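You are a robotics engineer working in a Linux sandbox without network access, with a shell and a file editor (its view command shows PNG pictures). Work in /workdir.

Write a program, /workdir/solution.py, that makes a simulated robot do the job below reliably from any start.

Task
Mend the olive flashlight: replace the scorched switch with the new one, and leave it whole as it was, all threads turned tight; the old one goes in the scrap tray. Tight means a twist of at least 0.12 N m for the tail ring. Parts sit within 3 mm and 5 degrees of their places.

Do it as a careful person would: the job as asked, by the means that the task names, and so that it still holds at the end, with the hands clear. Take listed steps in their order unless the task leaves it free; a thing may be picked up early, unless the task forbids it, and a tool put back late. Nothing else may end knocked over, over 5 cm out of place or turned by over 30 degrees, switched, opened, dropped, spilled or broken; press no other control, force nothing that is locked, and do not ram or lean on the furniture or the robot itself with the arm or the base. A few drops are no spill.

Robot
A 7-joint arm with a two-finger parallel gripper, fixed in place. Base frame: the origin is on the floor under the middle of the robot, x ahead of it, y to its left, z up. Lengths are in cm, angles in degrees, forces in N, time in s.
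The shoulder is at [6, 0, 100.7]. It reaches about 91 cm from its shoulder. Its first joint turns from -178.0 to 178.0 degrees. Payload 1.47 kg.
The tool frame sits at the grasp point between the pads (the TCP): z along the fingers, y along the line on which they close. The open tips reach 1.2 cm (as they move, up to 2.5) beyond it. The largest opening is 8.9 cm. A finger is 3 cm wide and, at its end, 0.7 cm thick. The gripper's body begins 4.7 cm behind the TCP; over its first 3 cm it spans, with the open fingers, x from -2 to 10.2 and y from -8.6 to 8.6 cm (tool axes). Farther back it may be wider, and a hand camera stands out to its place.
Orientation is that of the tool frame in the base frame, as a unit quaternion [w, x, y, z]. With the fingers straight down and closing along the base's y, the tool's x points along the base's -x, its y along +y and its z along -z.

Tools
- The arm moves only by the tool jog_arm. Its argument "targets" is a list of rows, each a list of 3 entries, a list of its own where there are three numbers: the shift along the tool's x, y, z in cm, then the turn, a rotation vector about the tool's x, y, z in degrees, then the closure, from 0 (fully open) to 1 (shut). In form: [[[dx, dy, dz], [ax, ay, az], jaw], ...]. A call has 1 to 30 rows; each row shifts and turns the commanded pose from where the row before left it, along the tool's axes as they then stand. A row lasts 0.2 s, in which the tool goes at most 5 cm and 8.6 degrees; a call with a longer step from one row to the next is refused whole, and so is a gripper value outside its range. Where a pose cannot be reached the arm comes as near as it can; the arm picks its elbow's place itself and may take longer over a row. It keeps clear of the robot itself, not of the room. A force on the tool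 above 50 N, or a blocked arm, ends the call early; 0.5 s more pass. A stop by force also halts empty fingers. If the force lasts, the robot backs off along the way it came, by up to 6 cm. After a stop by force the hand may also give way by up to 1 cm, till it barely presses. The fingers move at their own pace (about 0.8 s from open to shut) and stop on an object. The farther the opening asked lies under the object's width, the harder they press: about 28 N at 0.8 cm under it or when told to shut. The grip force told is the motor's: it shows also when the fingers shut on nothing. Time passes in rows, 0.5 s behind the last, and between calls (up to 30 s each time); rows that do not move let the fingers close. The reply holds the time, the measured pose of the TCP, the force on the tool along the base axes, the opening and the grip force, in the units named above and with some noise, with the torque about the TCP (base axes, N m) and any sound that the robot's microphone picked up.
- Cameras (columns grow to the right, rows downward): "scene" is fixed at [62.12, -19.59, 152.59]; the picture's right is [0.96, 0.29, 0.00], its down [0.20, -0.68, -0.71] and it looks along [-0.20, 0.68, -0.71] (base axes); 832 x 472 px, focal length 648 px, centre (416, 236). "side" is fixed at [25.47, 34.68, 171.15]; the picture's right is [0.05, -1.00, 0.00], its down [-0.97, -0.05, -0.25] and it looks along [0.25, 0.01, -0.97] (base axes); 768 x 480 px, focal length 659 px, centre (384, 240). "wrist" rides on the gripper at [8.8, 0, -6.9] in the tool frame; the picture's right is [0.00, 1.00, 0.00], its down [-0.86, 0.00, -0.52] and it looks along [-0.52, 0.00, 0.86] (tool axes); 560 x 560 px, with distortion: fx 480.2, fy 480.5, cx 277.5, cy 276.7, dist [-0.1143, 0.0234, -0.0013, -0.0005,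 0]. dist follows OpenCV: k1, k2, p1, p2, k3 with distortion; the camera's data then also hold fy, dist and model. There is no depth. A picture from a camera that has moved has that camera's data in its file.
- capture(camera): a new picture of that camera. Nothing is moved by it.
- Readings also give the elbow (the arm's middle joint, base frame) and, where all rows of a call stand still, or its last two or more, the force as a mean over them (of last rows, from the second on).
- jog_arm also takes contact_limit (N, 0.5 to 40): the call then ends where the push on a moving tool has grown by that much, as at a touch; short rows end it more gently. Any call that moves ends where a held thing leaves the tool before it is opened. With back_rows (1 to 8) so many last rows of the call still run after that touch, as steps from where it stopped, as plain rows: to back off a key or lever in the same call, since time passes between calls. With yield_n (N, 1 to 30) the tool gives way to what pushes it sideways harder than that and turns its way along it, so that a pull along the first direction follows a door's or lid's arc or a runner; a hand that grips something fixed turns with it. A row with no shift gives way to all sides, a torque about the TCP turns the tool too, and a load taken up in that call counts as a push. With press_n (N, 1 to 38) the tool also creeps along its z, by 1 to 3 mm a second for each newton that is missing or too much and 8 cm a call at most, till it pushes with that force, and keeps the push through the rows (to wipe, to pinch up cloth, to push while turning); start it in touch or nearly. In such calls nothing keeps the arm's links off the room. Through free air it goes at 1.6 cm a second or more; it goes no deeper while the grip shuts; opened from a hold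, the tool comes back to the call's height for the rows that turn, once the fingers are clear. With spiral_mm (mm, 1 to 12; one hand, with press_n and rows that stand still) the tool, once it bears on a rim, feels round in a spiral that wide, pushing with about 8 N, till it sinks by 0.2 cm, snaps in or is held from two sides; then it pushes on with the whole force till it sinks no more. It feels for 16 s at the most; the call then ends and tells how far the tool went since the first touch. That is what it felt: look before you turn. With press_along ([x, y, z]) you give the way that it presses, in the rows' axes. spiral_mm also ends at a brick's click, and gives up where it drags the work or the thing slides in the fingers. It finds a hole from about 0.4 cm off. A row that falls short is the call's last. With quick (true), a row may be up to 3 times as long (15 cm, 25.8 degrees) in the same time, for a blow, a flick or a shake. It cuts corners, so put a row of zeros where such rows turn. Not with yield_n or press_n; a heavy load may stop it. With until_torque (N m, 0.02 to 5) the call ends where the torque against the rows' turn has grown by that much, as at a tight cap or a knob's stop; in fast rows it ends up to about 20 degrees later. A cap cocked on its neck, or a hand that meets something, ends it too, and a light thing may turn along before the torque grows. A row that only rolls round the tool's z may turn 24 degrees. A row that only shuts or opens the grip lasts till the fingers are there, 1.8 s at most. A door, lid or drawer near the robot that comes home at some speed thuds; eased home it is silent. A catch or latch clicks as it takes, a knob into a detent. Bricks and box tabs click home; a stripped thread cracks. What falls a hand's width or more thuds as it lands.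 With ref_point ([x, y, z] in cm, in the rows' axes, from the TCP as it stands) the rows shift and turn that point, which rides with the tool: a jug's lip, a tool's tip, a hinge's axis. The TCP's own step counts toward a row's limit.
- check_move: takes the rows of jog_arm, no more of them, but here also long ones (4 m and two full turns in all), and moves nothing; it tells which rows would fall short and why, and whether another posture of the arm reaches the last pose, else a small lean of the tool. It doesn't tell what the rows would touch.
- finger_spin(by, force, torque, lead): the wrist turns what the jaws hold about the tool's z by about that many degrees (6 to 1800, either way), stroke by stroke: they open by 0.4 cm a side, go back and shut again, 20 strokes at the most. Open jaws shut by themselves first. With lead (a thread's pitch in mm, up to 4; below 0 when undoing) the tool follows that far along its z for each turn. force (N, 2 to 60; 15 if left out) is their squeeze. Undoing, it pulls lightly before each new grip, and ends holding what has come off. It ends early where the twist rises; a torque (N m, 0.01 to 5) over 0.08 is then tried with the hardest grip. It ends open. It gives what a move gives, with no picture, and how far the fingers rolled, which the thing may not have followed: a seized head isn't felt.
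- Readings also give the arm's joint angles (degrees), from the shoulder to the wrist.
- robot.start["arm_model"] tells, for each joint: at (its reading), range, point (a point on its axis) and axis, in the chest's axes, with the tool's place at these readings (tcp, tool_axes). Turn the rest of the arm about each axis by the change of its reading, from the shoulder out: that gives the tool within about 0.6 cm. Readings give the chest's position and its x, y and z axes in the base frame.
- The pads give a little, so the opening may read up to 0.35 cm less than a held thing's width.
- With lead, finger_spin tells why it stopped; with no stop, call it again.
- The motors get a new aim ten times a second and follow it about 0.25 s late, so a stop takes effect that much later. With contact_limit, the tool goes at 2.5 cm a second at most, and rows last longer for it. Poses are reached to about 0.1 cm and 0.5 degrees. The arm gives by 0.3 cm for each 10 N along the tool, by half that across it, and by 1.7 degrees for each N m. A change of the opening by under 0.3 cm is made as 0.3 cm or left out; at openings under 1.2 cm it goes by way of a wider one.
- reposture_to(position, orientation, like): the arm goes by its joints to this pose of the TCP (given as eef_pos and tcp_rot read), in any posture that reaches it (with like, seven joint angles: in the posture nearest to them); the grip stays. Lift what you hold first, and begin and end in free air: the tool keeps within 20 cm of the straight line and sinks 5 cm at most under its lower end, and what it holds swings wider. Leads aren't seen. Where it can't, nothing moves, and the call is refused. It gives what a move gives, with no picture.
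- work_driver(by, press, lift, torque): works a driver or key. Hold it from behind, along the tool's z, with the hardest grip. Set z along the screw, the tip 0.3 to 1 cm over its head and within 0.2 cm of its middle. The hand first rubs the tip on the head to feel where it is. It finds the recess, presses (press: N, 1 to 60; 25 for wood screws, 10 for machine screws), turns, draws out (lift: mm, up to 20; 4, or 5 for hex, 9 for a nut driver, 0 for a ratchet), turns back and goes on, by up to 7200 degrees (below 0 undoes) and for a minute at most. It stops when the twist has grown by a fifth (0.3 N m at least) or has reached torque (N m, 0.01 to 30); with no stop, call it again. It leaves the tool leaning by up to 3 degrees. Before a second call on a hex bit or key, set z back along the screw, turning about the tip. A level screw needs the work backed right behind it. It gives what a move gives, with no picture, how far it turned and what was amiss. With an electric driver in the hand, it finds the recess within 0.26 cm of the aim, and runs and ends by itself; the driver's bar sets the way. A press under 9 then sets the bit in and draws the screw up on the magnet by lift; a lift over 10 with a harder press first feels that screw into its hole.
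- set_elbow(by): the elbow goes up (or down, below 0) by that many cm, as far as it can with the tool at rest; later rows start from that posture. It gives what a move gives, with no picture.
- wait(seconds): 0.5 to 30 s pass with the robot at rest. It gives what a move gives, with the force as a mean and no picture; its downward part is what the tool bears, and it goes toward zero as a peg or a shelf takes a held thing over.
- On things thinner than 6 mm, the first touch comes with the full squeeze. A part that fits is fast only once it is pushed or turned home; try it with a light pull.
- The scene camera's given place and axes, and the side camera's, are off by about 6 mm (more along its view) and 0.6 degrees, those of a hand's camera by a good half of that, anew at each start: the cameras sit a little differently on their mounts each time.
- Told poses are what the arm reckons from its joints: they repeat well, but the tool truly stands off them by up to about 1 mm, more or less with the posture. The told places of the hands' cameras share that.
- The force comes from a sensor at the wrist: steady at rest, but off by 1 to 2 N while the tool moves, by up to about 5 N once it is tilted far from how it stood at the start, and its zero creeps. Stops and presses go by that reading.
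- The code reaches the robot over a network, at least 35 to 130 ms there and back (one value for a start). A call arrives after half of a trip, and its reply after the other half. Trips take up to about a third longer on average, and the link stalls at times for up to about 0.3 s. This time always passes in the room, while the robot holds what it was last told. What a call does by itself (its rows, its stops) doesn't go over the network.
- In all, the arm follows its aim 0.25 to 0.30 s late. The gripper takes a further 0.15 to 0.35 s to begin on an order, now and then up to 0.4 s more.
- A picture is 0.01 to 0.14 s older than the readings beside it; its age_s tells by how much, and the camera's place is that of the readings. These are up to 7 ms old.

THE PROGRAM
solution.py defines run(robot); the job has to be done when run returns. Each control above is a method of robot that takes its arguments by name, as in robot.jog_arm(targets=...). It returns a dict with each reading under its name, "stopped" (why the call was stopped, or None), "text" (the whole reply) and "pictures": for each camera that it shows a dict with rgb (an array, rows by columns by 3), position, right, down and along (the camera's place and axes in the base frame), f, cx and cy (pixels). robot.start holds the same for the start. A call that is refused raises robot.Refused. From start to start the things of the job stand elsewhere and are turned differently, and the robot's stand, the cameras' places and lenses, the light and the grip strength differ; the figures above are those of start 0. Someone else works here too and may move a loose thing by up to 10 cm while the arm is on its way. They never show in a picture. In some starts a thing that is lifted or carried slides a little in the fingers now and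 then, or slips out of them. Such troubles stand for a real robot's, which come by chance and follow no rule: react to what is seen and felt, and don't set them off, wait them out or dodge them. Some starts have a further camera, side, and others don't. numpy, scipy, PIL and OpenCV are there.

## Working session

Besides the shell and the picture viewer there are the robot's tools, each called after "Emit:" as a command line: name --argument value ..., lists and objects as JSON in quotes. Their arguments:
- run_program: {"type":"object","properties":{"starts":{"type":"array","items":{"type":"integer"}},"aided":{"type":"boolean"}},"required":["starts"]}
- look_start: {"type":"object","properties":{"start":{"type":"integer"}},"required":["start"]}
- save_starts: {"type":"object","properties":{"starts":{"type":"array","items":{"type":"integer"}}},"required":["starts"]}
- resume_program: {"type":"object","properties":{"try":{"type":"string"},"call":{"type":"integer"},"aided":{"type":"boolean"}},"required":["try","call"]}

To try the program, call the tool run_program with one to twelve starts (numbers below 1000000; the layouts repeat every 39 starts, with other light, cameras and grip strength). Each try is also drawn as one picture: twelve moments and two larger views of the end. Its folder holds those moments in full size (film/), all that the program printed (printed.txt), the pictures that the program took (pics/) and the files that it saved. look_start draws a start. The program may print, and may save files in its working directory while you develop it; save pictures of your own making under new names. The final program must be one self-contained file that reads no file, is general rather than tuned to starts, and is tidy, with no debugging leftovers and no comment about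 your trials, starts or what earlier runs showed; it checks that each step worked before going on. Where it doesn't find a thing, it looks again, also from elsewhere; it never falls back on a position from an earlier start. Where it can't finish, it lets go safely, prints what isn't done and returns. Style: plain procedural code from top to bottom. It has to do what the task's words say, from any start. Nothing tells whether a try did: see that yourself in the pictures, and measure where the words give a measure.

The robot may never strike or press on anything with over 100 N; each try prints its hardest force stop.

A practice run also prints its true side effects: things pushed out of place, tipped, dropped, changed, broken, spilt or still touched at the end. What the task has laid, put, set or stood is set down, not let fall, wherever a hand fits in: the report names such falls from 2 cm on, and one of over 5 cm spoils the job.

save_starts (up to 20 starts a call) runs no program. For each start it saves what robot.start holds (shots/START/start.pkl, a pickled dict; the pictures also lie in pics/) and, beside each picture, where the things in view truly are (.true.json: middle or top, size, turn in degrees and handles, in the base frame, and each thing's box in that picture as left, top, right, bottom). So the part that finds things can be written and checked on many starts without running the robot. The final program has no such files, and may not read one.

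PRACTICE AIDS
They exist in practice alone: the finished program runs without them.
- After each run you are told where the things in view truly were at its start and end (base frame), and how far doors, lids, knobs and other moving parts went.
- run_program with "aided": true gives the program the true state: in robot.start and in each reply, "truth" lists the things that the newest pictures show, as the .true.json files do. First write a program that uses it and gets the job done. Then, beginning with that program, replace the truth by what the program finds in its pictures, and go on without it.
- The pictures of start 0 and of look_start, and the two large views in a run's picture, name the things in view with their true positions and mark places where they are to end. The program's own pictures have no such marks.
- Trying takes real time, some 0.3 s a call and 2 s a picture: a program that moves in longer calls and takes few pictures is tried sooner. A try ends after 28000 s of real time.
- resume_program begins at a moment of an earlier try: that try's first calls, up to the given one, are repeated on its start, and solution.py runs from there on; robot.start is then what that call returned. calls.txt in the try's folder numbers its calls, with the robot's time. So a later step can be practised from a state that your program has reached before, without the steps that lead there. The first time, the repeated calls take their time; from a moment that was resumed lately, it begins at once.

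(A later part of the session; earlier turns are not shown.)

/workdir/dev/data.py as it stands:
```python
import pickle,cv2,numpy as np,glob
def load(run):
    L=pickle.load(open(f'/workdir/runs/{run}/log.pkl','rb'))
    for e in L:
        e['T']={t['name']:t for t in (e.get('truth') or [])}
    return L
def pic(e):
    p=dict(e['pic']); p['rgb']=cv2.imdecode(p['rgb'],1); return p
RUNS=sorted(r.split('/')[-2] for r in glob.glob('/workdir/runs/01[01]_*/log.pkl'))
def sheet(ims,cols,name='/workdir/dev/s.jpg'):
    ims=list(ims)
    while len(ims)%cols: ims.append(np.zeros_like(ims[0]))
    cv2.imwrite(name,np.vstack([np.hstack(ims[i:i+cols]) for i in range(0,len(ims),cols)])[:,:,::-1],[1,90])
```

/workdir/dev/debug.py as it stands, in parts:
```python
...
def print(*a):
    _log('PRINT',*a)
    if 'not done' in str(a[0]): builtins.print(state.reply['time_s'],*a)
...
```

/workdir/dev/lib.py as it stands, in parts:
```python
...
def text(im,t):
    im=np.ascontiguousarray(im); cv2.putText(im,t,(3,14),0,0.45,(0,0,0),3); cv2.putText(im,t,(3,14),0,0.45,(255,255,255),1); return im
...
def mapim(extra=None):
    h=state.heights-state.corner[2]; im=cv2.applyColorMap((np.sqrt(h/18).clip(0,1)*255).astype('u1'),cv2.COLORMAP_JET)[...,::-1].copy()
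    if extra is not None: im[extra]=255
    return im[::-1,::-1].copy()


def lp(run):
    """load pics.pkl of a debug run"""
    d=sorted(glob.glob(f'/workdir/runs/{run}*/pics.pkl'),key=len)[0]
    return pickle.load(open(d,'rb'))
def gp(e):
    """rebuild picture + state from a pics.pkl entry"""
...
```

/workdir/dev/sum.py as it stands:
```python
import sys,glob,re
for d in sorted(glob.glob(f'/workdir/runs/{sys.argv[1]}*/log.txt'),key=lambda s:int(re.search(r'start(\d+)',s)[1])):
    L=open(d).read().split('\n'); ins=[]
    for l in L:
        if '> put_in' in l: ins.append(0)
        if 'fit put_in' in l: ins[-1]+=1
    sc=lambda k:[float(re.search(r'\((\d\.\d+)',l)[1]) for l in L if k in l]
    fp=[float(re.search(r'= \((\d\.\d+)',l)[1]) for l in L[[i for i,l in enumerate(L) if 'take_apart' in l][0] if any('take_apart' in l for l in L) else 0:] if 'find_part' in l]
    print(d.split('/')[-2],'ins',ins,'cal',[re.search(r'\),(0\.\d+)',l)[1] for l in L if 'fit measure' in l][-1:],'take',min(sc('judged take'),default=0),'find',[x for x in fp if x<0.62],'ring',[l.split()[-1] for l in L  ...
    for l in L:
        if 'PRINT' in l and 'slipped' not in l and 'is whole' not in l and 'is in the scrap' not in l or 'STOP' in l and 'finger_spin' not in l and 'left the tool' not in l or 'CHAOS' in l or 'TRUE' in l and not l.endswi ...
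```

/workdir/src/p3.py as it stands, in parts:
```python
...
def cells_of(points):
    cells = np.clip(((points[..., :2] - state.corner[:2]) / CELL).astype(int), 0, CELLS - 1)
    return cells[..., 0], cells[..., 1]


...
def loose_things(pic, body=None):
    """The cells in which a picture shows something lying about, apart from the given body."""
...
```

Emit:
run_program --starts '[212,213,214,215,216,217,218,219,220,221,222,223]'

```text
start 212: the program ran to its end; ended at 554 s after 314 calls; force stops 0; side effects: none; picture: runs/029_start212/film.png
truly, at the start (base frame, cm): new switch middle [34.5, 58.8, 77.1], turned 93.0 degrees; switch boot middle [54.8, 42.1, 90.4], turned -45.0 degrees; tail ring middle [54.8, 42.1, 89.1], turned -45.0 degrees; scrap top [69.2, 32.0, 76.5], turned -70.0 degrees
truly, at the end (base frame, cm): switch boot middle [54.8, 42.1, 90.4], turned -46.0 degrees; tail ring middle [54.8, 42.1, 89.1], turned 107.0 degrees; scorched switch middle [69.2, 32.1, 77.5], turned -29.0 degrees; scrap top [69.2, 32.0, 76.5], turned -70.0 degrees; alcohol bottle cap middle [78.5, 45.3, 89.4], turned -35.0 degrees; scrap tray middle [69.2, 32.0, 77.3], turned -70.0 degrees; olive flashlight middle [54.8, 42.1, 82.8], turned -45.0 degrees; alcohol bottle middle [78.5, 45.3, 83.0], turned -35.0 degrees; fume fan middle [89.8, 44.6, 84.5], turned -135.0 degrees; lab beaker middle [79.2, 55.9, 80.8], turned -45.0 degrees; repair board middle [43.8, 51.6, 76.8], turned -48.0 degrees; soldering iron cord middle [63.1, 63.2, 76.7]; solder station heat dial middle [73.5, 65.0, 79.5], turned to -120.0 degrees (shut -120.0, open 120.0)
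truly, parts that move: fume fan rotor turns from 0 (shut) to 360 (open) degrees: 0 at the start, 0 to 0 on the way, 0 at the end; solder station heat dial turns from -120 (shut) to 120 (open) degrees: -120 at the start, -120 to -120 on the way, -120 at the end; solder station power switch turns from -12 (shut) to 12 (open) degrees: -12 at the start, -12 to -12 on the way, -12 at the end; top drawer unit drawer slides from 0 (shut) to 455 (open) mm: 0 at the start, 0 to 0 on the way, 0 at the end

start 213: the program ran to its end; ended at 1284 s after 902 calls; force stops 0; side effects: none; picture: runs/029_start213/film.png
truly, at the start (base frame, cm): new switch middle [45.2, 37.3, 77.7], turned 144.0 degrees; switch boot middle [58.3, 31.5, 90.4], turned -45.0 degrees; tail ring middle [58.3, 31.5, 89.1], turned -45.0 degrees; scrap top [68.1, 18.3, 76.5], turned -10.0 degrees; repair board middle [46.0, 43.2, 76.8], turned -41.0 degrees
truly, at the end (base frame, cm): new switch middle [58.3, 31.5, 88.9], turned 131.0 degrees; switch spacer middle [58.3, 31.5, 89.3], turned -73.0 degrees; switch boot middle [40.1, 40.8, 77.4], turned -33.0 degrees; tail ring middle [47.3, 42.7, 77.9], turned -36.0 degrees; scorched switch middle [68.6, 18.4, 77.5], turned -59.0 degrees; scrap top [68.1, 18.3, 76.5], turned -10.0 degrees; scrap tray middle [68.1, 18.3, 77.3], turned -10.0 degrees; alcohol bottle cap middle [82.0, 34.6, 89.4], turned -35.0 degrees; olive flashlight middle [58.3, 31.5, 82.8], turned -44.0 degrees; alcohol bottle middle [82.0, 34.6, 83.0], turned -35.0 degrees; fume fan switch middle [87.2, 33.7, 77.8], turned to -12.0 degrees (shut -12.0, open 12.0); fume fan middle [93.3, 33.9, 84.5], turned -135.0 degrees; lab beaker middle [82.7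, 45.3, 80.8], turned -45.0 degrees; repair board middle [45.9, 43.2, 76.8], turned -42.0 degrees; soldering iron cord middle [66.7, 52.6, 76.7]; solder station power switch middle [80.0, 52.6, 79.4], turned to -12.0 degrees (shut -12.0, open 12.0)
truly, parts that move: solder station heat dial turns from -120 (shut) to 120 (open) degrees: -120 at the start, -120 to -120 on the way, -120 at the end; solder station power switch turns from -12 (shut) to 12 (open) degrees: -12 at the start, -12 to -12 on the way, -12 at the end; fume fan switch turns from -12 (shut) to 12 (open) degrees: -12 at the start, -12 to -12 on the way, -12 at the end; fume fan rotor turns from 0 (shut) to 360 (open) degrees: 0 at the start, 0 to 0 on the way, 0 at the end; top drawer unit drawer slides from 0 (shut) to 455 (open) mm: 0 at the start, 0 to 0 on the way, 0 at the end
1283.6 not done: the flashlight is not back together

start 214: the program ran to its end; ended at 579 s after 320 calls; force stops 0; side effects: none; picture: runs/029_start214/film.png
truly, at the start (base frame, cm): new switch middle [38.5, 40.9, 77.1], turned -126.0 degrees; switch boot middle [44.2, 31.5, 90.4], turned -45.0 degrees; tail ring middle [44.2, 31.5, 89.1], turned -45.0 degrees; scrap top [56.4, 19.3, 76.5], turned -30.0 degrees; repair board middle [33.2, 44.9, 76.8], turned -15.0 degrees; olive flashlight middle [44.2, 31.5, 82.8], turned -45.0 degrees
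truly, at the end (base frame, cm): new switch middle [44.2, 31.5, 88.9], turned -140.0 degrees; switch boot middle [44.2, 31.5, 90.4], turned -65.0 degrees; tail ring middle [44.2, 31.5, 89.1], turned 167.0 degrees; scorched switch middle [56.7, 19.7, 77.5], turned -74.0 degrees; scrap top [56.4, 19.3, 76.5], turned -30.0 degrees; alcohol bottle cap middle [67.9, 34.7, 89.4], turned -35.0 degrees; scrap tray middle [56.4, 19.3, 77.3], turned -30.0 degrees; olive flashlight middle [44.2, 31.5, 82.8], turned -46.0 degrees; alcohol bottle middle [67.9, 34.7, 83.0], turned -35.0 degrees; fume fan switch middle [73.0, 33.8, 77.8], turned to -12.0 degrees (shut -12.0, open 12.0); fume fan middle [79.2, 34.0, 84.5], turned -135.0 degrees; lab beaker middle [68.6, 45.3, 80.8], turned -45.0 degrees; solder station power switch middle [65.9, 52.6, 79.4], turned to -12.0 degrees (shut -12.0, open 12.0); soldering iron cord middle [52.5, 52.6, 76.7]; solder station heat dial middle [62.9, 54.4, 79.5], turned to -120.0 degrees (shut -120.0, open 120.0); red plug middle [84.1, 2.2, 74.6], turned -45.0 degrees
truly, parts that move: solder station heat dial turns from -120 (shut) to 120 (open) degrees: -120 at the start, -120 to -120 on the way, -120 at the end; fume fan rotor turns from 0 (shut) to 360 (open) degrees: 0 at the start, 0 to 0 on the way, 0 at the end; solder station power switch turns from -12 (shut) to 12 (open) degrees: -12 at the start, -12 to -12 on the way, -12 at the end; fume fan switch turns from -12 (shut) to 12 (open) degrees: -12 at the start, -12 to -12 on the way, -12 at the end; top drawer unit drawer slides from 0 (shut) to 455 (open) mm: 0 at the start, 0 to 0 on the way, 0 at the end

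start 215: the program ran to its end; ended at 594 s after 342 calls; force stops 0; side effects: none; picture: runs/029_start215/film.png
truly, at the start (base frame, cm): new switch middle [52.7, 32.8, 77.1], turned -55.0 degrees; switch boot middle [58.3, 38.6, 90.4], turned -45.0 degrees; tail ring middle [58.3, 38.6, 89.1], turned -45.0 degrees; scrap top [72.9, 32.2, 76.5], turned -56.0 degrees
truly, at the end (base frame, cm): new switch middle [58.3, 38.6, 88.9], turned -52.0 degrees; switch boot middle [58.3, 38.6, 90.4], turned -36.0 degrees; tail ring middle [58.3, 38.6, 89.1], turned -26.0 degrees; scorched switch middle [72.9, 32.3, 77.5], turned -146.0 degrees; scrap top [72.9, 32.2, 76.5], turned -56.0 degrees; alcohol bottle cap middle [82.0, 41.8, 89.4], turned -35.0 degrees; olive flashlight middle [58.3, 38.6, 82.8], turned -45.0 degrees; scrap tray middle [72.9, 32.2, 77.3], turned -56.0 degrees; alcohol bottle middle [82.0, 41.8, 83.0], turned -35.0 degrees; fume fan rotor middle [93.0, 41.3, 86.2], turned to 0.0 degrees (shut 0.0, open 360.0); fume fan switch middle [87.2, 40.9, 77.8], turned to -12.0 degrees (shut -12.0, open 12.0); fume fan middle [93.3, 41.0, 84.5], turned -135.0 degrees; lab beaker middle [82.7, 52.4, 80.8], turned -45.0 degrees; repair board middle [48.1, 48.5, 76.8], turned -36.0 degrees; soldering iron cord middle [66.7, 59.7, 76.7]; solder station middle [81.3, 67.2, 79.5], turned -45.0 degrees
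truly, parts that move: solder station heat dial turns from -120 (shut) to 120 (open) degrees: -120 at the start, -120 to -120 on the way, -120 at the end; fume fan switch turns from -12 (shut) to 12 (open) degrees: -12 at the start, -12 to -12 on the way, -12 at the end; solder station power switch turns from -12 (shut) to 12 (open) degrees: -12 at the start, -12 to -12 on the way, -12 at the end; fume fan rotor turns from 0 (shut) to 360 (open) degrees: 0 at the start, 0 to 0 on the way, 0 at the end; top drawer unit drawer slides from 0 (shut) to 455 (open) mm: 0 at the start, 0 to 0 on the way, 0 at the end

start 216: the program ran to its end; ended at 545 s after 340 calls; force stops 0; side effects: none; picture: runs/029_start216/film.png
truly, at the start (base frame, cm): new switch middle [49.8, 42.1, 77.1], turned 170.0 degrees; switch boot middle [47.7, 35.0, 90.4], turned -45.0 degrees; tail ring middle [47.7, 35.0, 89.1], turned -45.0 degrees; scrap top [60.1, 27.0, 76.5], turned -69.0 degrees; repair board middle [35.5, 44.2, 76.8], turned -48.0 degrees; olive flashlight middle [47.7, 35.0, 82.8], turned -45.0 degrees
truly, at the end (base frame, cm): new switch middle [47.7, 35.0, 88.9], turned -137.0 degrees; switch boot middle [47.7, 35.0, 90.4], turned -45.0 degrees; tail ring middle [47.7, 35.0, 89.1], turned 126.0 degrees; scorched switch middle [60.3, 27.4, 77.5], turned -46.0 degrees; scrap top [60.1, 27.0, 76.5], turned -69.0 degrees; alcohol bottle cap middle [71.4, 38.2, 89.4], turned -35.0 degrees; scrap tray middle [60.1, 27.0, 77.3], turned -69.0 degrees; olive flashlight middle [47.7, 35.0, 82.8], turned -45.0 degrees; alcohol bottle middle [71.4, 38.2, 83.0], turned -35.0 degrees; fume fan rotor middle [82.4, 37.8, 86.2], turned to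 0.0 degrees (shut 0.0, open 360.0); fume fan middle [82.7, 37.5, 84.5], turned -135.0 degrees; lab beaker middle [72.1, 48.8, 80.8], turned -45.0 degrees; solder station power switch middle [69.4, 56.2, 79.4], turned to -12.0 degrees (shut -12.0, open 12.0); soldering iron cord middle [56.1, 56.2, 76.7]; solder station heat dial middle [66.5, 57.9, 79.5], turned to -120.0 degrees (shut -120.0, open 120.0); repair board middle [35.5, 44.2, 76.8], turned -48.0 degrees
truly, parts that move: solder station heat dial turns from -120 (shut) to 120 (open) degrees: -120 at the start, -120 to -120 on the way, -120 at the end; solder station power switch turns from -12 (shut) to 12 (open) degrees: -12 at the start, -12 to -12 on the way, -12 at the end; fume fan rotor turns from 0 (shut) to 360 (open) degrees: 0 at the start, 0 to 0 on the way, 0 at the end

start 217: the program ran to its end; ended at 537 s after 318 calls; force stops 0; side effects: none; picture: runs/029_start217/film.png
truly, at the start (base frame, cm): new switch middle [37.3, 55.7, 77.1], turned -129.0 degrees; switch boot middle [58.3, 38.6, 90.4], turned -45.0 degrees; tail ring middle [58.3, 38.6, 89.1], turned -45.0 degrees; scrap top [70.8, 31.3, 76.5], turned -64.0 degrees; repair board middle [47.6, 46.8, 76.8], turned -44.0 degrees; olive flashlight middle [58.3, 38.6, 82.8], turned -45.0 degrees
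truly, at the end (base frame, cm): switch boot middle [58.3, 38.6, 90.4], turned -44.0 degrees; tail ring middle [58.3, 38.6, 89.1], turned 178.0 degrees; scorched switch middle [70.7, 31.4, 77.5], turned -150.0 degrees; scrap top [70.9, 31.3, 76.5], turned -64.0 degrees; alcohol bottle cap middle [82.0, 41.8, 89.4], turned -35.0 degrees; olive flashlight middle [58.3, 38.6, 82.8], turned -44.0 degrees; scrap tray middle [70.9, 31.3, 77.3], turned -64.0 degrees; alcohol bottle middle [82.0, 41.8, 83.0], turned -35.0 degrees; fume fan switch middle [87.2, 40.9, 77.8], turned to -12.0 degrees (shut -12.0, open 12.0); fume fan middle [93.3, 41.0, 84.5], turned -135.0 degrees; lab beaker middle [82.7, 52.4, 80.8], turned -45.0 degrees; repair board middle [47.6, 46.8, 76.8], turned -44.0 degrees; soldering iron cord middle [66.7, 59.7, 76.7]; solder station power switch middle [80.0, 59.7, 79.4], turned to -12.0 degrees (shut -12.0, open 12.0); solder station heat dial middle [77.1, 61.4, 79.5], turned to -120.0 degrees (shut -120.0, open 120.0); solder station middle [81.3, 67.2, 79.5], turned -45.0 degrees
truly, parts that move: solder station heat dial turns from -120 (shut) to 120 (open) degrees: -120 at the start, -120 to -120 on the way, -120 at the end; solder station power switch turns from -12 (shut) to 12 (open) degrees: -12 at the start, -12 to -12 on the way, -12 at the end; fume fan switch turns from -12 (shut) to 12 (open) degrees: -12 at the start, -12 to -12 on the way, -12 at the end; fume fan rotor turns from 0 (shut) to 360 (open) degrees: 0 at the start, 0 to 0 on the way, 0 at the end

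start 218: the program ran to its end; ended at 606 s after 367 calls; force stops 0; side effects: none; picture: runs/029_start218/film.png
truly, at the start (base frame, cm): new switch middle [63.7, 27.6, 77.1], turned -66.0 degrees; switch boot middle [54.8, 20.9, 90.4], turned -45.0 degrees; tail ring middle [54.8, 20.9, 89.1], turned -45.0 degrees; scrap top [68.2, 16.8, 76.5], turned -30.0 degrees; olive flashlight middle [54.8, 20.9, 82.8], turned -45.0 degrees; repair board middle [48.5, 33.8, 76.8], turned -38.0 degrees; soldering iron cord middle [63.1, 42.0, 76.7]; alcohol bottle cap middle [78.5, 24.1, 89.4], turned -35.0 degrees; solder spool middle [48.5, 56.2, 78.2], turned -15.0 degrees
truly, at the end (base frame, cm): new switch middle [54.8, 20.8, 88.9], turned 3.0 degrees; switch boot middle [54.8, 20.8, 90.4], turned -43.0 degrees; tail ring middle [54.8, 20.9, 89.1], turned -46.0 degrees; scorched switch middle [68.0, 16.9, 77.5], turned -73.0 degrees; scrap top [68.2, 16.8, 76.5], turned -30.0 degrees; alcohol bottle cap middle [78.5, 24.1, 89.4], turned -35.0 degrees; alcohol bottle middle [78.5, 24.1, 83.0], turned -35.0 degrees; olive flashlight middle [54.8, 20.9, 82.8], turned -44.0 degrees; scrap tray middle [68.2, 16.8, 77.3], turned -30.0 degrees; fume fan rotor middle [89.5, 23.7, 86.2], turned to 0.0 degrees (shut 0.0, open 360.0); fume fan switch middle [83.6, 23.2, 77.8], turned to -12.0 degrees (shut -12.0, open 12.0); fume fan middle [89.8, 23.4, 84.5], turned -135.0 degrees; lab beaker middle [79.2, 34.7, 80.8], turned -45.0 degrees; solder station power switch middle [76.5, 42.0, 79.4], turned to -12.0 degrees (shut -12.0, open 12.0); solder station heat dial middle [73.5, 43.8, 79.5], turned to -120.0 degrees (shut -120.0, open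 120.0); soldering iron cord middle [63.1, 42.0, 76.7]
truly, parts that move: solder station heat dial turns from -120 (shut) to 120 (open) degrees: -120 at the start, -120 to -120 on the way, -120 at the end; fume fan rotor turns from 0 (shut) to 360 (open) degrees: 0 at the start, 0 to 0 on the way, 0 at the end; solder station power switch turns from -12 (shut) to 12 (open) degrees: -12 at the start, -12 to -12 on the way, -12 at the end; fume fan switch turns from -12 (shut) to 12 (open) degrees: -12 at the start, -12 to -12 on the way, -12 at the end

start 219: the program ran to its end; ended at 548 s after 325 calls; force stops 0; side effects: none; picture: runs/029_start219/film.png
truly, at the start (base frame, cm): new switch middle [39.2, 48.9, 77.7], turned -5.0 degrees; switch boot middle [51.3, 38.6, 90.4], turned -45.0 degrees; tail ring middle [51.3, 38.6, 89.1], turned -45.0 degrees; scrap top [59.6, 26.1, 76.5], turned -28.0 degrees
truly, at the end (base frame, cm): new switch middle [51.3, 38.5, 88.9], turned -19.0 degrees; switch boot middle [51.2, 38.5, 90.4], turned -54.0 degrees; tail ring middle [51.2, 38.6, 89.1], turned -176.0 degrees; scorched switch middle [60.0, 26.4, 77.5], turned -60.0 degrees; scrap top [59.6, 26.1, 76.5], turned -28.0 degrees; scrap tray middle [59.6, 26.1, 77.3], turned -28.0 degrees; olive flashlight middle [51.2, 38.6, 82.8], turned -44.0 degrees; alcohol bottle cap middle [74.9, 41.7, 89.4], turned -35.0 degrees; alcohol bottle middle [74.9, 41.7, 83.0], turned -35.0 degrees; fume fan switch middle [80.1, 40.9, 77.8], turned to -12.0 degrees (shut -12.0, open 12.0); fume fan middle [86.3, 41.0, 84.5], turned -135.0 degrees; lab beaker middle [75.6, 52.4, 80.8], turned -45.0 degrees; repair board middle [42.3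, 50.3, 76.8], turned -25.0 degrees; soldering iron cord middle [59.6, 59.7, 76.7]; solder station power switch middle [72.9, 59.7, 79.4], turned to -12.0 degrees (shut -12.0, open 12.0); solder station heat dial middle [70.0, 61.4, 79.5], turned to -120.0 degrees (shut -120.0, open 120.0)
truly, parts that move: solder station heat dial turns from -120 (shut) to 120 (open) degrees: -120 at the start, -120 to -120 on the way, -120 at the end; solder station power switch turns from -12 (shut) to 12 (open) degrees: -12 at the start, -12 to -12 on the way, -12 at the end; fume fan switch turns from -12 (shut) to 12 (open) degrees: -12 at the start, -12 to -12 on the way, -12 at the end; fume fan rotor turns from 0 (shut) to 360 (open) degrees: 0 at the start, 0 to 0 on the way, 0 at the end; top drawer unit drawer slides from 0 (shut) to 455 (open) mm: 0 at the start, 0 to 0 on the way, 0 at the end

start 220: the program ran to its end; ended at 537 s after 338 calls; force stops 0; side effects: none; picture: runs/029_start220/film.png
truly, at the start (base frame, cm): new switch middle [54.2, 43.1, 77.1], turned 62.0 degrees; switch boot middle [58.3, 38.6, 90.4], turned -45.0 degrees; tail ring middle [58.3, 38.6, 89.1], turned -45.0 degrees; scrap top [69.4, 27.3, 76.5], turned -20.0 degrees; olive flashlight middle [58.3, 38.6, 82.8], turned -45.0 degrees; scrap tray middle [69.4, 27.3, 77.3], turned -20.0 degrees
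truly, at the end (base frame, cm): new switch middle [58.3, 38.6, 88.9], turned 88.0 degrees; switch boot middle [58.3, 38.6, 90.4], turned -44.0 degrees; tail ring middle [58.3, 38.6, 89.1], turned 33.0 degrees; scorched switch middle [69.3, 27.6, 77.5], turned -43.0 degrees; scrap top [69.4, 27.3, 76.5], turned -20.0 degrees; olive flashlight middle [58.3, 38.6, 82.8], turned -45.0 degrees; scrap tray middle [69.4, 27.3, 77.3], turned -20.0 degrees; alcohol bottle cap middle [82.0, 41.8, 89.4], turned -35.0 degrees; alcohol bottle middle [82.0, 41.8, 83.0], turned -35.0 degrees; fume fan rotor middle [93.0, 41.3, 86.2], turned to 0.0 degrees (shut 0.0, open 360.0); fume fan middle [93.3, 41.0, 84.5], turned -135.0 degrees; lab beaker middle [82.7, 52.4, 80.8], turned -45.0 degrees; repair board middle [47.4, 48.5, 76.8], turned -35.0 degrees; soldering iron cord middle [66.7, 59.7, 76.7]; solder station power switch middle [80.0, 59.7, 79.4], turned to -12.0 degrees (shut -12.0, open 12.0); solder station heat dial middle [77.1, 61.4, 79.5], turned to -120.0 degrees (shut -120.0, open 120.0)
truly, parts that move: solder station heat dial turns from -120 (shut) to 120 (open) degrees: -120 at the start, -120 to -120 on the way, -120 at the end; solder station power switch turns from -12 (shut) to 12 (open) degrees: -12 at the start, -12 to -12 on the way, -12 at the end; fume fan rotor turns from 0 (shut) to 360 (open) degrees: 0 at the start, 0 to 0 on the way, 0 at the end

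start 221: the program ran to its end; ended at 550 s after 319 calls; force stops 0; side effects: none; picture: runs/029_start221/film.png
truly, at the start (base frame, cm): new switch middle [54.2, 45.2, 77.1], turned 47.0 degrees; switch boot middle [47.7, 35.0, 90.4], turned -45.0 degrees; tail ring middle [47.7, 35.0, 89.1], turned -45.0 degrees; scrap top [61.6, 27.1, 76.5], turned -28.0 degrees
truly, at the end (base frame, cm): new switch middle [47.7, 35.0, 88.9], turned 39.0 degrees; switch boot middle [47.7, 35.0, 90.4], turned -37.0 degrees; tail ring middle [47.7, 35.0, 89.1], turned -96.0 degrees; scorched switch middle [61.7, 27.4, 77.5], turned -29.0 degrees; scrap top [61.6, 27.1, 76.5], turned -28.0 degrees; alcohol bottle cap middle [71.4, 38.2, 89.4], turned -35.0 degrees; scrap tray middle [61.6, 27.1, 77.3], turned -28.0 degrees; alcohol bottle middle [71.4, 38.2, 83.0], turned -35.0 degrees; olive flashlight middle [47.7, 35.0, 82.8], turned -44.0 degrees; fume fan rotor middle [82.4, 37.8, 86.2], turned to 0.0 degrees (shut 0.0, open 360.0); fume fan middle [82.7, 37.5, 84.5], turned -135.0 degrees; lab beaker middle [72.1, 48.8, 80.8], turned -45.0 degrees; solder station power switch middle [69.4, 56.1, 79.4], turned to -12.0 degrees (shut -12.0, open 12.0); solder station heat dial middle [66.5, 57.9, 79.5], turned to -120.0 degrees (shut -120.0, open 120.0); soldering iron cord middle [56.1, 56.1, 76.7]; repair board middle [36.1, 44.5, 76.8], turned -59.0 degrees
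truly, parts that move: fume fan rotor turns from 0 (shut) to 360 (open) degrees: 0 at the start, 0 to 0 on the way, 0 at the end; solder station heat dial turns from -120 (shut) to 120 (open) degrees: -120 at the start, -120 to -120 on the way, -120 at the end; fume fan switch turns from -12 (shut) to 12 (open) degrees: -12 at the start, -12 to -12 on the way, -12 at the end; solder station power switch turns from -12 (shut) to 12 (open) degrees: -12 at the start, -12 to -12 on the way, -12 at the end

start 222: the program ran to its end; ended at 574 s after 342 calls; force stops 0; side effects: none; picture: runs/029_start222/film.png
truly, at the start (base frame, cm): new switch middle [73.7, -14.9, 77.1], turned -145.0 degrees; switch boot middle [68.5, -9.0, 90.4], turned -90.0 degrees; tail ring middle [68.5, -9.0, 89.1], turned -90.0 degrees; scrap top [65.1, -25.2, 76.5], turned -93.0 degrees
truly, at the end (base frame, cm): new switch middle [68.5, -9.0, 88.9], turned -171.0 degrees; switch boot middle [68.5, -9.0, 90.4], turned -89.0 degrees; tail ring middle [68.5, -9.0, 89.1], turned 116.0 degrees; scorched switch middle [65.6, -25.1, 77.5], turned -105.0 degrees; scrap top [65.1, -25.2, 76.5], turned -93.0 degrees; scrap tray middle [65.1, -25.2, 77.3], turned -93.0 degrees; alcohol bottle cap middle [87.5, -23.5, 89.4], turned -80.0 degrees; olive flashlight middle [68.5, -9.0, 82.8], turned -90.0 degrees; alcohol bottle middle [87.5, -23.5, 83.0], turned -80.0 degrees; fume fan rotor middle [95.0, -31.6, 86.2], turned to 0.0 degrees (shut 0.0, open 360.0); fume fan middle [95.0, -32.0, 84.5], turned 180.0 degrees; lab beaker middle [95.5, -16.5, 80.8], turned -90.0 degrees; repair board middle [67.2, 8.8, 76.8], turned -102.0 degrees; soldering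 iron cord middle [89.3, 0.0, 76.7]; red plug middle [76.0, -58.0, 74.6], turned -90.0 degrees; solder station heat dial middle [97.9, -6.1, 79.5], turned to -120.0 degrees (shut -120.0, open 120.0)
truly, parts that move: solder station heat dial turns from -120 (shut) to 120 (open) degrees: -120 at the start, -120 to -120 on the way, -120 at the end; fume fan rotor turns from 0 (shut) to 360 (open) degrees: 0 at the start, 0 to 0 on the way, 0 at the end; solder station power switch turns from -12 (shut) to 12 (open) degrees: -12 at the start, -12 to -12 on the way, -12 at the end

start 223: the program ran to its end; ended at 545 s after 317 calls; force stops 0; side effects: none; picture: runs/029_start223/film.png
truly, at the start (base frame, cm): new switch middle [33.6, 45.0, 77.1], turned -25.0 degrees; switch boot middle [54.8, 35.0, 90.4], turned -45.0 degrees; tail ring middle [54.8, 35.0, 89.1], turned -45.0 degrees; scrap top [63.2, 21.9, 76.5], turned -44.0 degrees; olive flashlight middle [54.8, 35.0, 82.8], turned -45.0 degrees; scrap tray middle [63.2, 21.9, 77.3], turned -44.0 degrees; repair board middle [47.6, 45.7, 76.8], turned -50.0 degrees; alcohol bottle cap middle [78.5, 38.2, 89.4], turned -35.0 degrees
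truly, at the end (base frame, cm): switch boot middle [54.8, 35.0, 90.4], turned -54.0 degrees; tail ring middle [54.8, 35.0, 89.1], turned 88.0 degrees; scorched switch middle [63.4, 22.2, 77.5], turned -41.0 degrees; scrap top [63.2, 21.9, 76.5], turned -44.0 degrees; scrap tray middle [63.2, 21.9, 77.3], turned -44.0 degrees; olive flashlight middle [54.8, 35.0, 82.8], turned -46.0 degrees; alcohol bottle cap middle [78.5, 38.2, 89.4], turned -35.0 degrees; alcohol bottle middle [78.5, 38.2, 83.0], turned -35.0 degrees; fume fan rotor middle [89.5, 37.8, 86.2], turned to 0.0 degrees (shut 0.0, open 360.0); fume fan middle [89.8, 37.5, 84.5], turned -135.0 degrees; lab beaker middle [79.2, 48.8, 80.8], turned -45.0 degrees; repair board middle [47.6, 45.7, 76.8], turned -50.0 degrees; soldering iron cord middle [63.1, 56.2, 76.7]; solder station power switch middle [76.5, 56.2, 79.4], turned to -12.0 degrees (shut -12.0, open 12.0); solder station heat dial middle [73.5, 57.9, 79.5], turned to -120.0 degrees (shut -120.0, open 120.0)
truly, parts that move: solder station heat dial turns from -120 (shut) to 120 (open) degrees: -120 at the start, -120 to -120 on the way, -120 at the end; solder station power switch turns from -12 (shut) to 12 (open) degrees: -12 at the start, -12 to -12 on the way, -12 at the end; fume fan rotor turns from 0 (shut) to 360 (open) degrees: 0 at the start, 0 to 0 on the way, 0 at the end; fume fan switch turns from -12 (shut) to 12 (open) degrees: -12 at the start, -12 to -12 on the way, -12 at the end; top drawer unit drawer slides from 0 (shut) to 455 (open) mm: 0 at the start, 0 to 0 on the way, 0 at the end
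```

```bash
cd /workdir && python3 dev/sum.py 029 | cut -c1-170 | uniq -c | head -60; awk '/> locate boot/{f=1} f{print; n++} n>62{exit}' runs/029_start213/log.txt | cut -c1-200
```

```text
      1 029_start212 ins [1, 1, 1, 1] cal ['0.64'] take 0.64 find [] ring ['90.38', '90.41'] rect ['0.69', '0.11', '0.51', '0.08', '0.10', '0.81']
      1 029_start213 ins [1, 1] cal ['0.63'] take 0.53 find [] ring ['90.38'] rect ['0.69', '0.19', '0.87', '0.62', '0.80', '0.91']
      1       PRINT not done: the flashlight is not back together
      1 029_start214 ins [1, 1, 1, 1] cal ['0.60'] take 0.63 find [] ring ['90.44', '90.41'] rect ['0.51', '0.10', '0.82', '1.04', '1.02', '1.02']
      1 029_start215 ins [1, 1, 1, 1] cal ['0.66'] take 0.66 find [] ring ['90.42', '90.43'] rect ['0.69', '0.10', '0.49', '0.14', '0.89', '0.96']
      1 029_start216 ins [1, 1, 1, 1] cal ['0.67'] take 0.64 find [] ring ['90.48', '90.47'] rect ['0.58', '0.09', '0.28', '0.83', '0.85', '1.04']
      1 029_start217 ins [1, 1, 1, 1] cal ['0.63'] take 0.67 find [] ring ['90.49', '90.49'] rect ['0.69', '0.08', '0.12', '0.09', '0.76', '0.87']
      1 029_start218 ins [1, 1, 1, 1] cal ['0.64'] take 0.61 find [] ring ['90.45', '90.44'] rect ['0.69', '0.11', '0.29', '0.20', '0.86', '1.03']
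      1       PRINT the fingers missed the new switch
      1 029_start219 ins [1, 2, 1, 1] cal ['0.59'] take 0.67 find [] ring ['90.42', '90.42'] rect ['0.51', '0.15', '1.06', '1.04', '0.87', '1.04']
      1 029_start220 ins [1, 1, 1, 1] cal ['0.64'] take 0.59 find [] ring ['90.39', '90.38'] rect ['0.69', '0.11', '0.58', '0.77', '0.71', '0.84']
      1 029_start221 ins [1, 1, 1, 1] cal ['0.64'] take 0.65 find [] ring ['90.41', '90.43'] rect ['0.51', '0.13', '0.34', '0.73', '0.16', '1.07']
      1 029_start222 ins [1, 1, 1, 1] cal ['0.64'] take 0.67 find [] ring ['90.46', '90.47'] rect ['0.60', '0.06', '0.78', '0.98', '1.05', '1.05']
      1 029_start223 ins [1, 1, 1, 1] cal ['0.64'] take 0.65 find [] ring ['90.39', '90.42'] rect ['0.69', '0.11', '1.27', '0.74', '0.74', '1.27']
  > locate boot t 346.8 call 243
   cheapest list 3.60 = ([40.12 40.84 96.38],z[ 0.  0. -1.]y[ 0.34 -0.94  0.  ])
   pic36 wrist [40.08 40.82 96.37] op 3.59
   find_part pic36 boot = (0.81,(boot,[40.11 40.8  76.68],[0.02 0.01 1.  ]))
  > take pic36 (boot,[40.11 40.8  76.68],[0.02 0.01 1.  ]) t 350.6 call 246
   steadied pic36 (boot,[40.11 40.8  76.68],[0.02 0.01 1.  ]) False = (boot,[40.12 40.8  76.68],[0. 0. 1.])
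   cheapest list 3.00 arr = ([40.08 40.79 80.11],z[-0.3  -0.17 -0.94]y[ 0.5  -0.87  0.  ],-20)
   pic37 wrist [41.2  41.48 83.91] op 3.89
   judged take (0.71,(boot,[40.09 40.87 76.67],[0.01 0.   1.  ]))
   steadied pic37 (boot,[40.09 40.87 76.67],[0.01 0.   1.  ]) False = (boot,[40.11 40.88 76.68],[0. 0. 1.])
   settle [40.84 41.3  82.55] z[-0.3  -0.17 -0.94]y[ 0.5  -0.87 -0.  ] = True at [40.89 41.32 82.53] [0.2, 0.9, 0.3]
   settle [40.07 40.86 80.11] z[-0.3  -0.17 -0.94]y[ 0.5  -0.87 -0.  ] = True at [40.13 40.81 80.18] [-0.2, 0.8, 0.3]
   hold (boot,[40.11 40.88 76.68],[0. 0. 1.]) = None held (boot,[ 1.2 -0.   3.3],[-0.34 -0.   -0.94])
  > park t 370.1 call 260
   cheapest list 0.85 = ([45.93 43.01 96.38],z[ 0.  0. -1.]y[ 0.64 -0.77  0.  ])
   pic38 wrist [45.94 43.01 96.36] op 1.26
   free_spots pic38 = ((-19.80,[40.14 40.9  76.68]),(-19.25,[44.64 36.9  76.68]),(-16.45,[51.89 44.9  76.68]),(-15.89,[42.64 44.15 76.68]))
   cheapest list 2.56 arr = ([40.13 40.89 80.19],z[-0.24 -0.24 -0.94]y[ 0.71 -0.71  0.  ])
   feel [40.13 40.89 79.39] 2 = True at [40.14 40.88 80.18] [-0.4, 0.8, 0.6]
   > release t 383.0 call 268
 > put_together t 385.2 call 270
  pic39 wrist [58.2  31.61 96.39] op 2.96
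  judged in_seat (0.60,(spacer,[58.26 31.51 88.68],[-0. -0.  1.]))
  top_of_stack (new switch,spacer,boot,tail ring) = (pic39,(spacer,[58.26 31.51 88.68],[-0. -0.  1.]))
  is_seated (spacer,[58.26 31.51 88.68],[-0. -0.  1.]) = True
  > locate boot t 390.2 call 274
   cheapest list 3.00 = ([40.16 40.86 96.38],z[ 0.  0. -1.]y[ 0.64 -0.77  0.  ])
   pic40 wrist [40.26 40.86 96.35] op 2.96
   find_part pic40 boot = (0.81,(boot,[40.18 40.84 76.68],[0.02 0.01 1.  ]))
  > take pic40 (boot,[40.18 40.84 76.68],[0.02 0.01 1.  ]) t 394.2 call 277
   steadied pic40 (boot,[40.18 40.84 76.68],[0.02 0.01 1.  ]) False = (boot,[40.2  40.85 76.68],[0. 0. 1.])
   cheapest list 3.00 arr = ([40.17 40.82 80.11],z[-0.24 -0.24 -0.94]y[ 0.71 -0.71 -0.  ],-20)
   pic41 wrist [41.13 41.76 83.93] op 3.77
   judged take (0.70,(boot,[40.19 40.9  76.66],[0.01 0.01 1.  ]))
   steadied pic41 (boot,[40.19 40.9  76.66],[0.01 0.01 1.  ]) False = (boot,[40.21 40.92 76.68],[0. 0. 1.])
   settle [40.81 41.52 82.55] z[-0.24 -0.24 -0.94]y[ 0.71 -0.71  0.  ] = True at [40.93 41.52 82.6 ] [0.4, 0.7, 0.1]
   settle [40.18 40.89 80.11] z[-0.24 -0.24 -0.94]y[ 0.71 -0.71  0.  ] = True at [40.19 40.82 80.11] [-0.5, 1.0, 0.1]
   hold (boot,[40.21 40.92 76.68],[0. 0. 1.]) = None held (boot,[ 1.23 -0.    3.2 ],[-0.34  0.   -0.94])
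  > park t 414.9 call 291
   cheapest list 0.85 = ([45.93 43.01 96.38],z[ 0.  0. -1.]y[ 0.64 -0.77  0.  ])
   pic42 wrist [45.97 43.06 96.39] op 1.18
   free_spots pic42 = ((-19.80,[40.14 40.9  76.68]),(-19.40,[44.64 36.9  76.68]),(-16.45,[51.89 44.9  76.68]),(-16.04,[42.64 44.15 76.68]))
   cheapest list 2.48 arr = ([40.08 40.84 80.11],z[-0.24 -0.24 -0.94]y[ 0.71 -0.71  0.  ])
   feel [40.08 40.84 79.31] 2 = True at [40.12 40.87 80.1 ] [-0.2, 1.0, 0.1]
   > release t 428.1 call 299
 > put_together t 430.6 call 301
  pic43 wrist [58.25 31.54 96.37] op 2.96
  judged in_seat (0.57,(spacer,[58.28 31.5  88.68],[ 0. -0.  1.]))
  top_of_stack (new switch,spacer,boot,tail ring) = (pic43,(spacer,[58.28 31.5  88.68],[ 0. -0.  1.]))
  is_seated (spacer,[58.28 31.5  88.68],[ 0. -0.  1.]) = True
  > locate boot t 435.0 call 305
   cheapest list 3.00 = ([40.19 40.93 96.38],z[ 0.  0. -1.]y[ 0.64 -0.77  0.  ])
   pic44 wrist [40.19 40.91 96.42] op 2.96
   find_part pic44 boot = (0.82,(boot,[40.14 40.83 76.68],[0.02 0.02 1.  ]))
  > take pic44 (boot,[40.14 40.83 76.68],[0.02 0.02 1.  ]) t 438.2 call 308
   steadied pic44 (boot,[40.14 40.83 76.68],[0.02 0.02 1.  ]) False = (boot,[40.15 40.84 76.68],[0. 0. 1.])
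   cheapest list 3.00 arr = ([40.12 40.81 80.11],z[-0.24 -0.24 -0.94]y[ 0.71 -0.71  0.  ],-20)
   pic45 wrist [41.08 41.75 83.88] op 3.77
   judged take (0.71,(boot,[40.13 40.9  76.66],[0.01 0.01 1.  ]))
   steadied pic45 (boot,[40.13 40.9  76.66],[0.01 0.01 1.  ]) False = (boot,[40.15 40.92 76.68],[0. 0. 1.])
   settle [40.75 41.52 82.55] z[-0.24 -0.24 -0.94]y[ 0.71 -0.71  0.  ] = True at [40.78 41.54 82.56] [0.0, 0.9, 0.0]
   settle [40.12 40.89 80.11] z[-0.24 -0.24 -0.94]y[ 0.71 -0.71  0.  ] = True at [40.15 40.89 80.12] [0.0, 0.9, 0.0]
   hold (boot,[40.15 40.92 76.68],[0. 0. 1.]) = None held (boot,[ 1.2  -0.    3.22],[-0.33  0.   -0.94])
```

```bash
cd /workdir && cat > /tmp/t.py <<'EOF'
exec(open('/workdir/dev/lib.py').read())
E=lp('029_start213'); ims=[]
for i in [i for i,e in enumerate(E[:16]) if e['pose'][0][2]>104 and e['cam']=='wrist'][-4:]+[36]:
    p=gp(E[i]); ims.append(text(cv2.resize(p.rgb,(400,400)),f'pic{i}'))
p=gp(E[36]); m=mapim(loose_things(p)); u=359-np.array(cells_of(np.array([40.1,40.8,0]))); cv2.circle(m,(int(u[1]),int(u[0])),7,(255,0,255),1); ims.append(cv2.resize(m,(400,400),interpolation=cv2.INTER_NEAREST))
sheet(ims,3)
print([ (e['cam'],e['pose'][0].round()) for e in E[:16]])
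EOF
python3 /tmp/t.py
```

```text
[('scene', array([ 17.,  47., 107.])), ('wrist', array([ 17.,  47., 107.])), ('side', array([ 17.,  47., 107.])), ('wrist', array([ 58.,  31., 103.])), ('wrist', array([ 58.,  32., 103.])), ('wrist', array([58., 32., 96.])), ('wrist', array([58., 32., 96.])), ('wrist', array([58., 32., 96.])), ('wrist', array([ 57.,  31., 107.])), ('wrist', array([ 57.,  31., 107.])), ('wrist', array([ 57.,  31., 107.])), ('wrist', array([ 57.,  31., 107.])), ('scene', array([ 57.,  31., 107.])), ('side', array([ 57.,  31., 107.])), ('wrist', array([58., 32., 96.])), ('wrist', array([46., 43., 96.]))]
```

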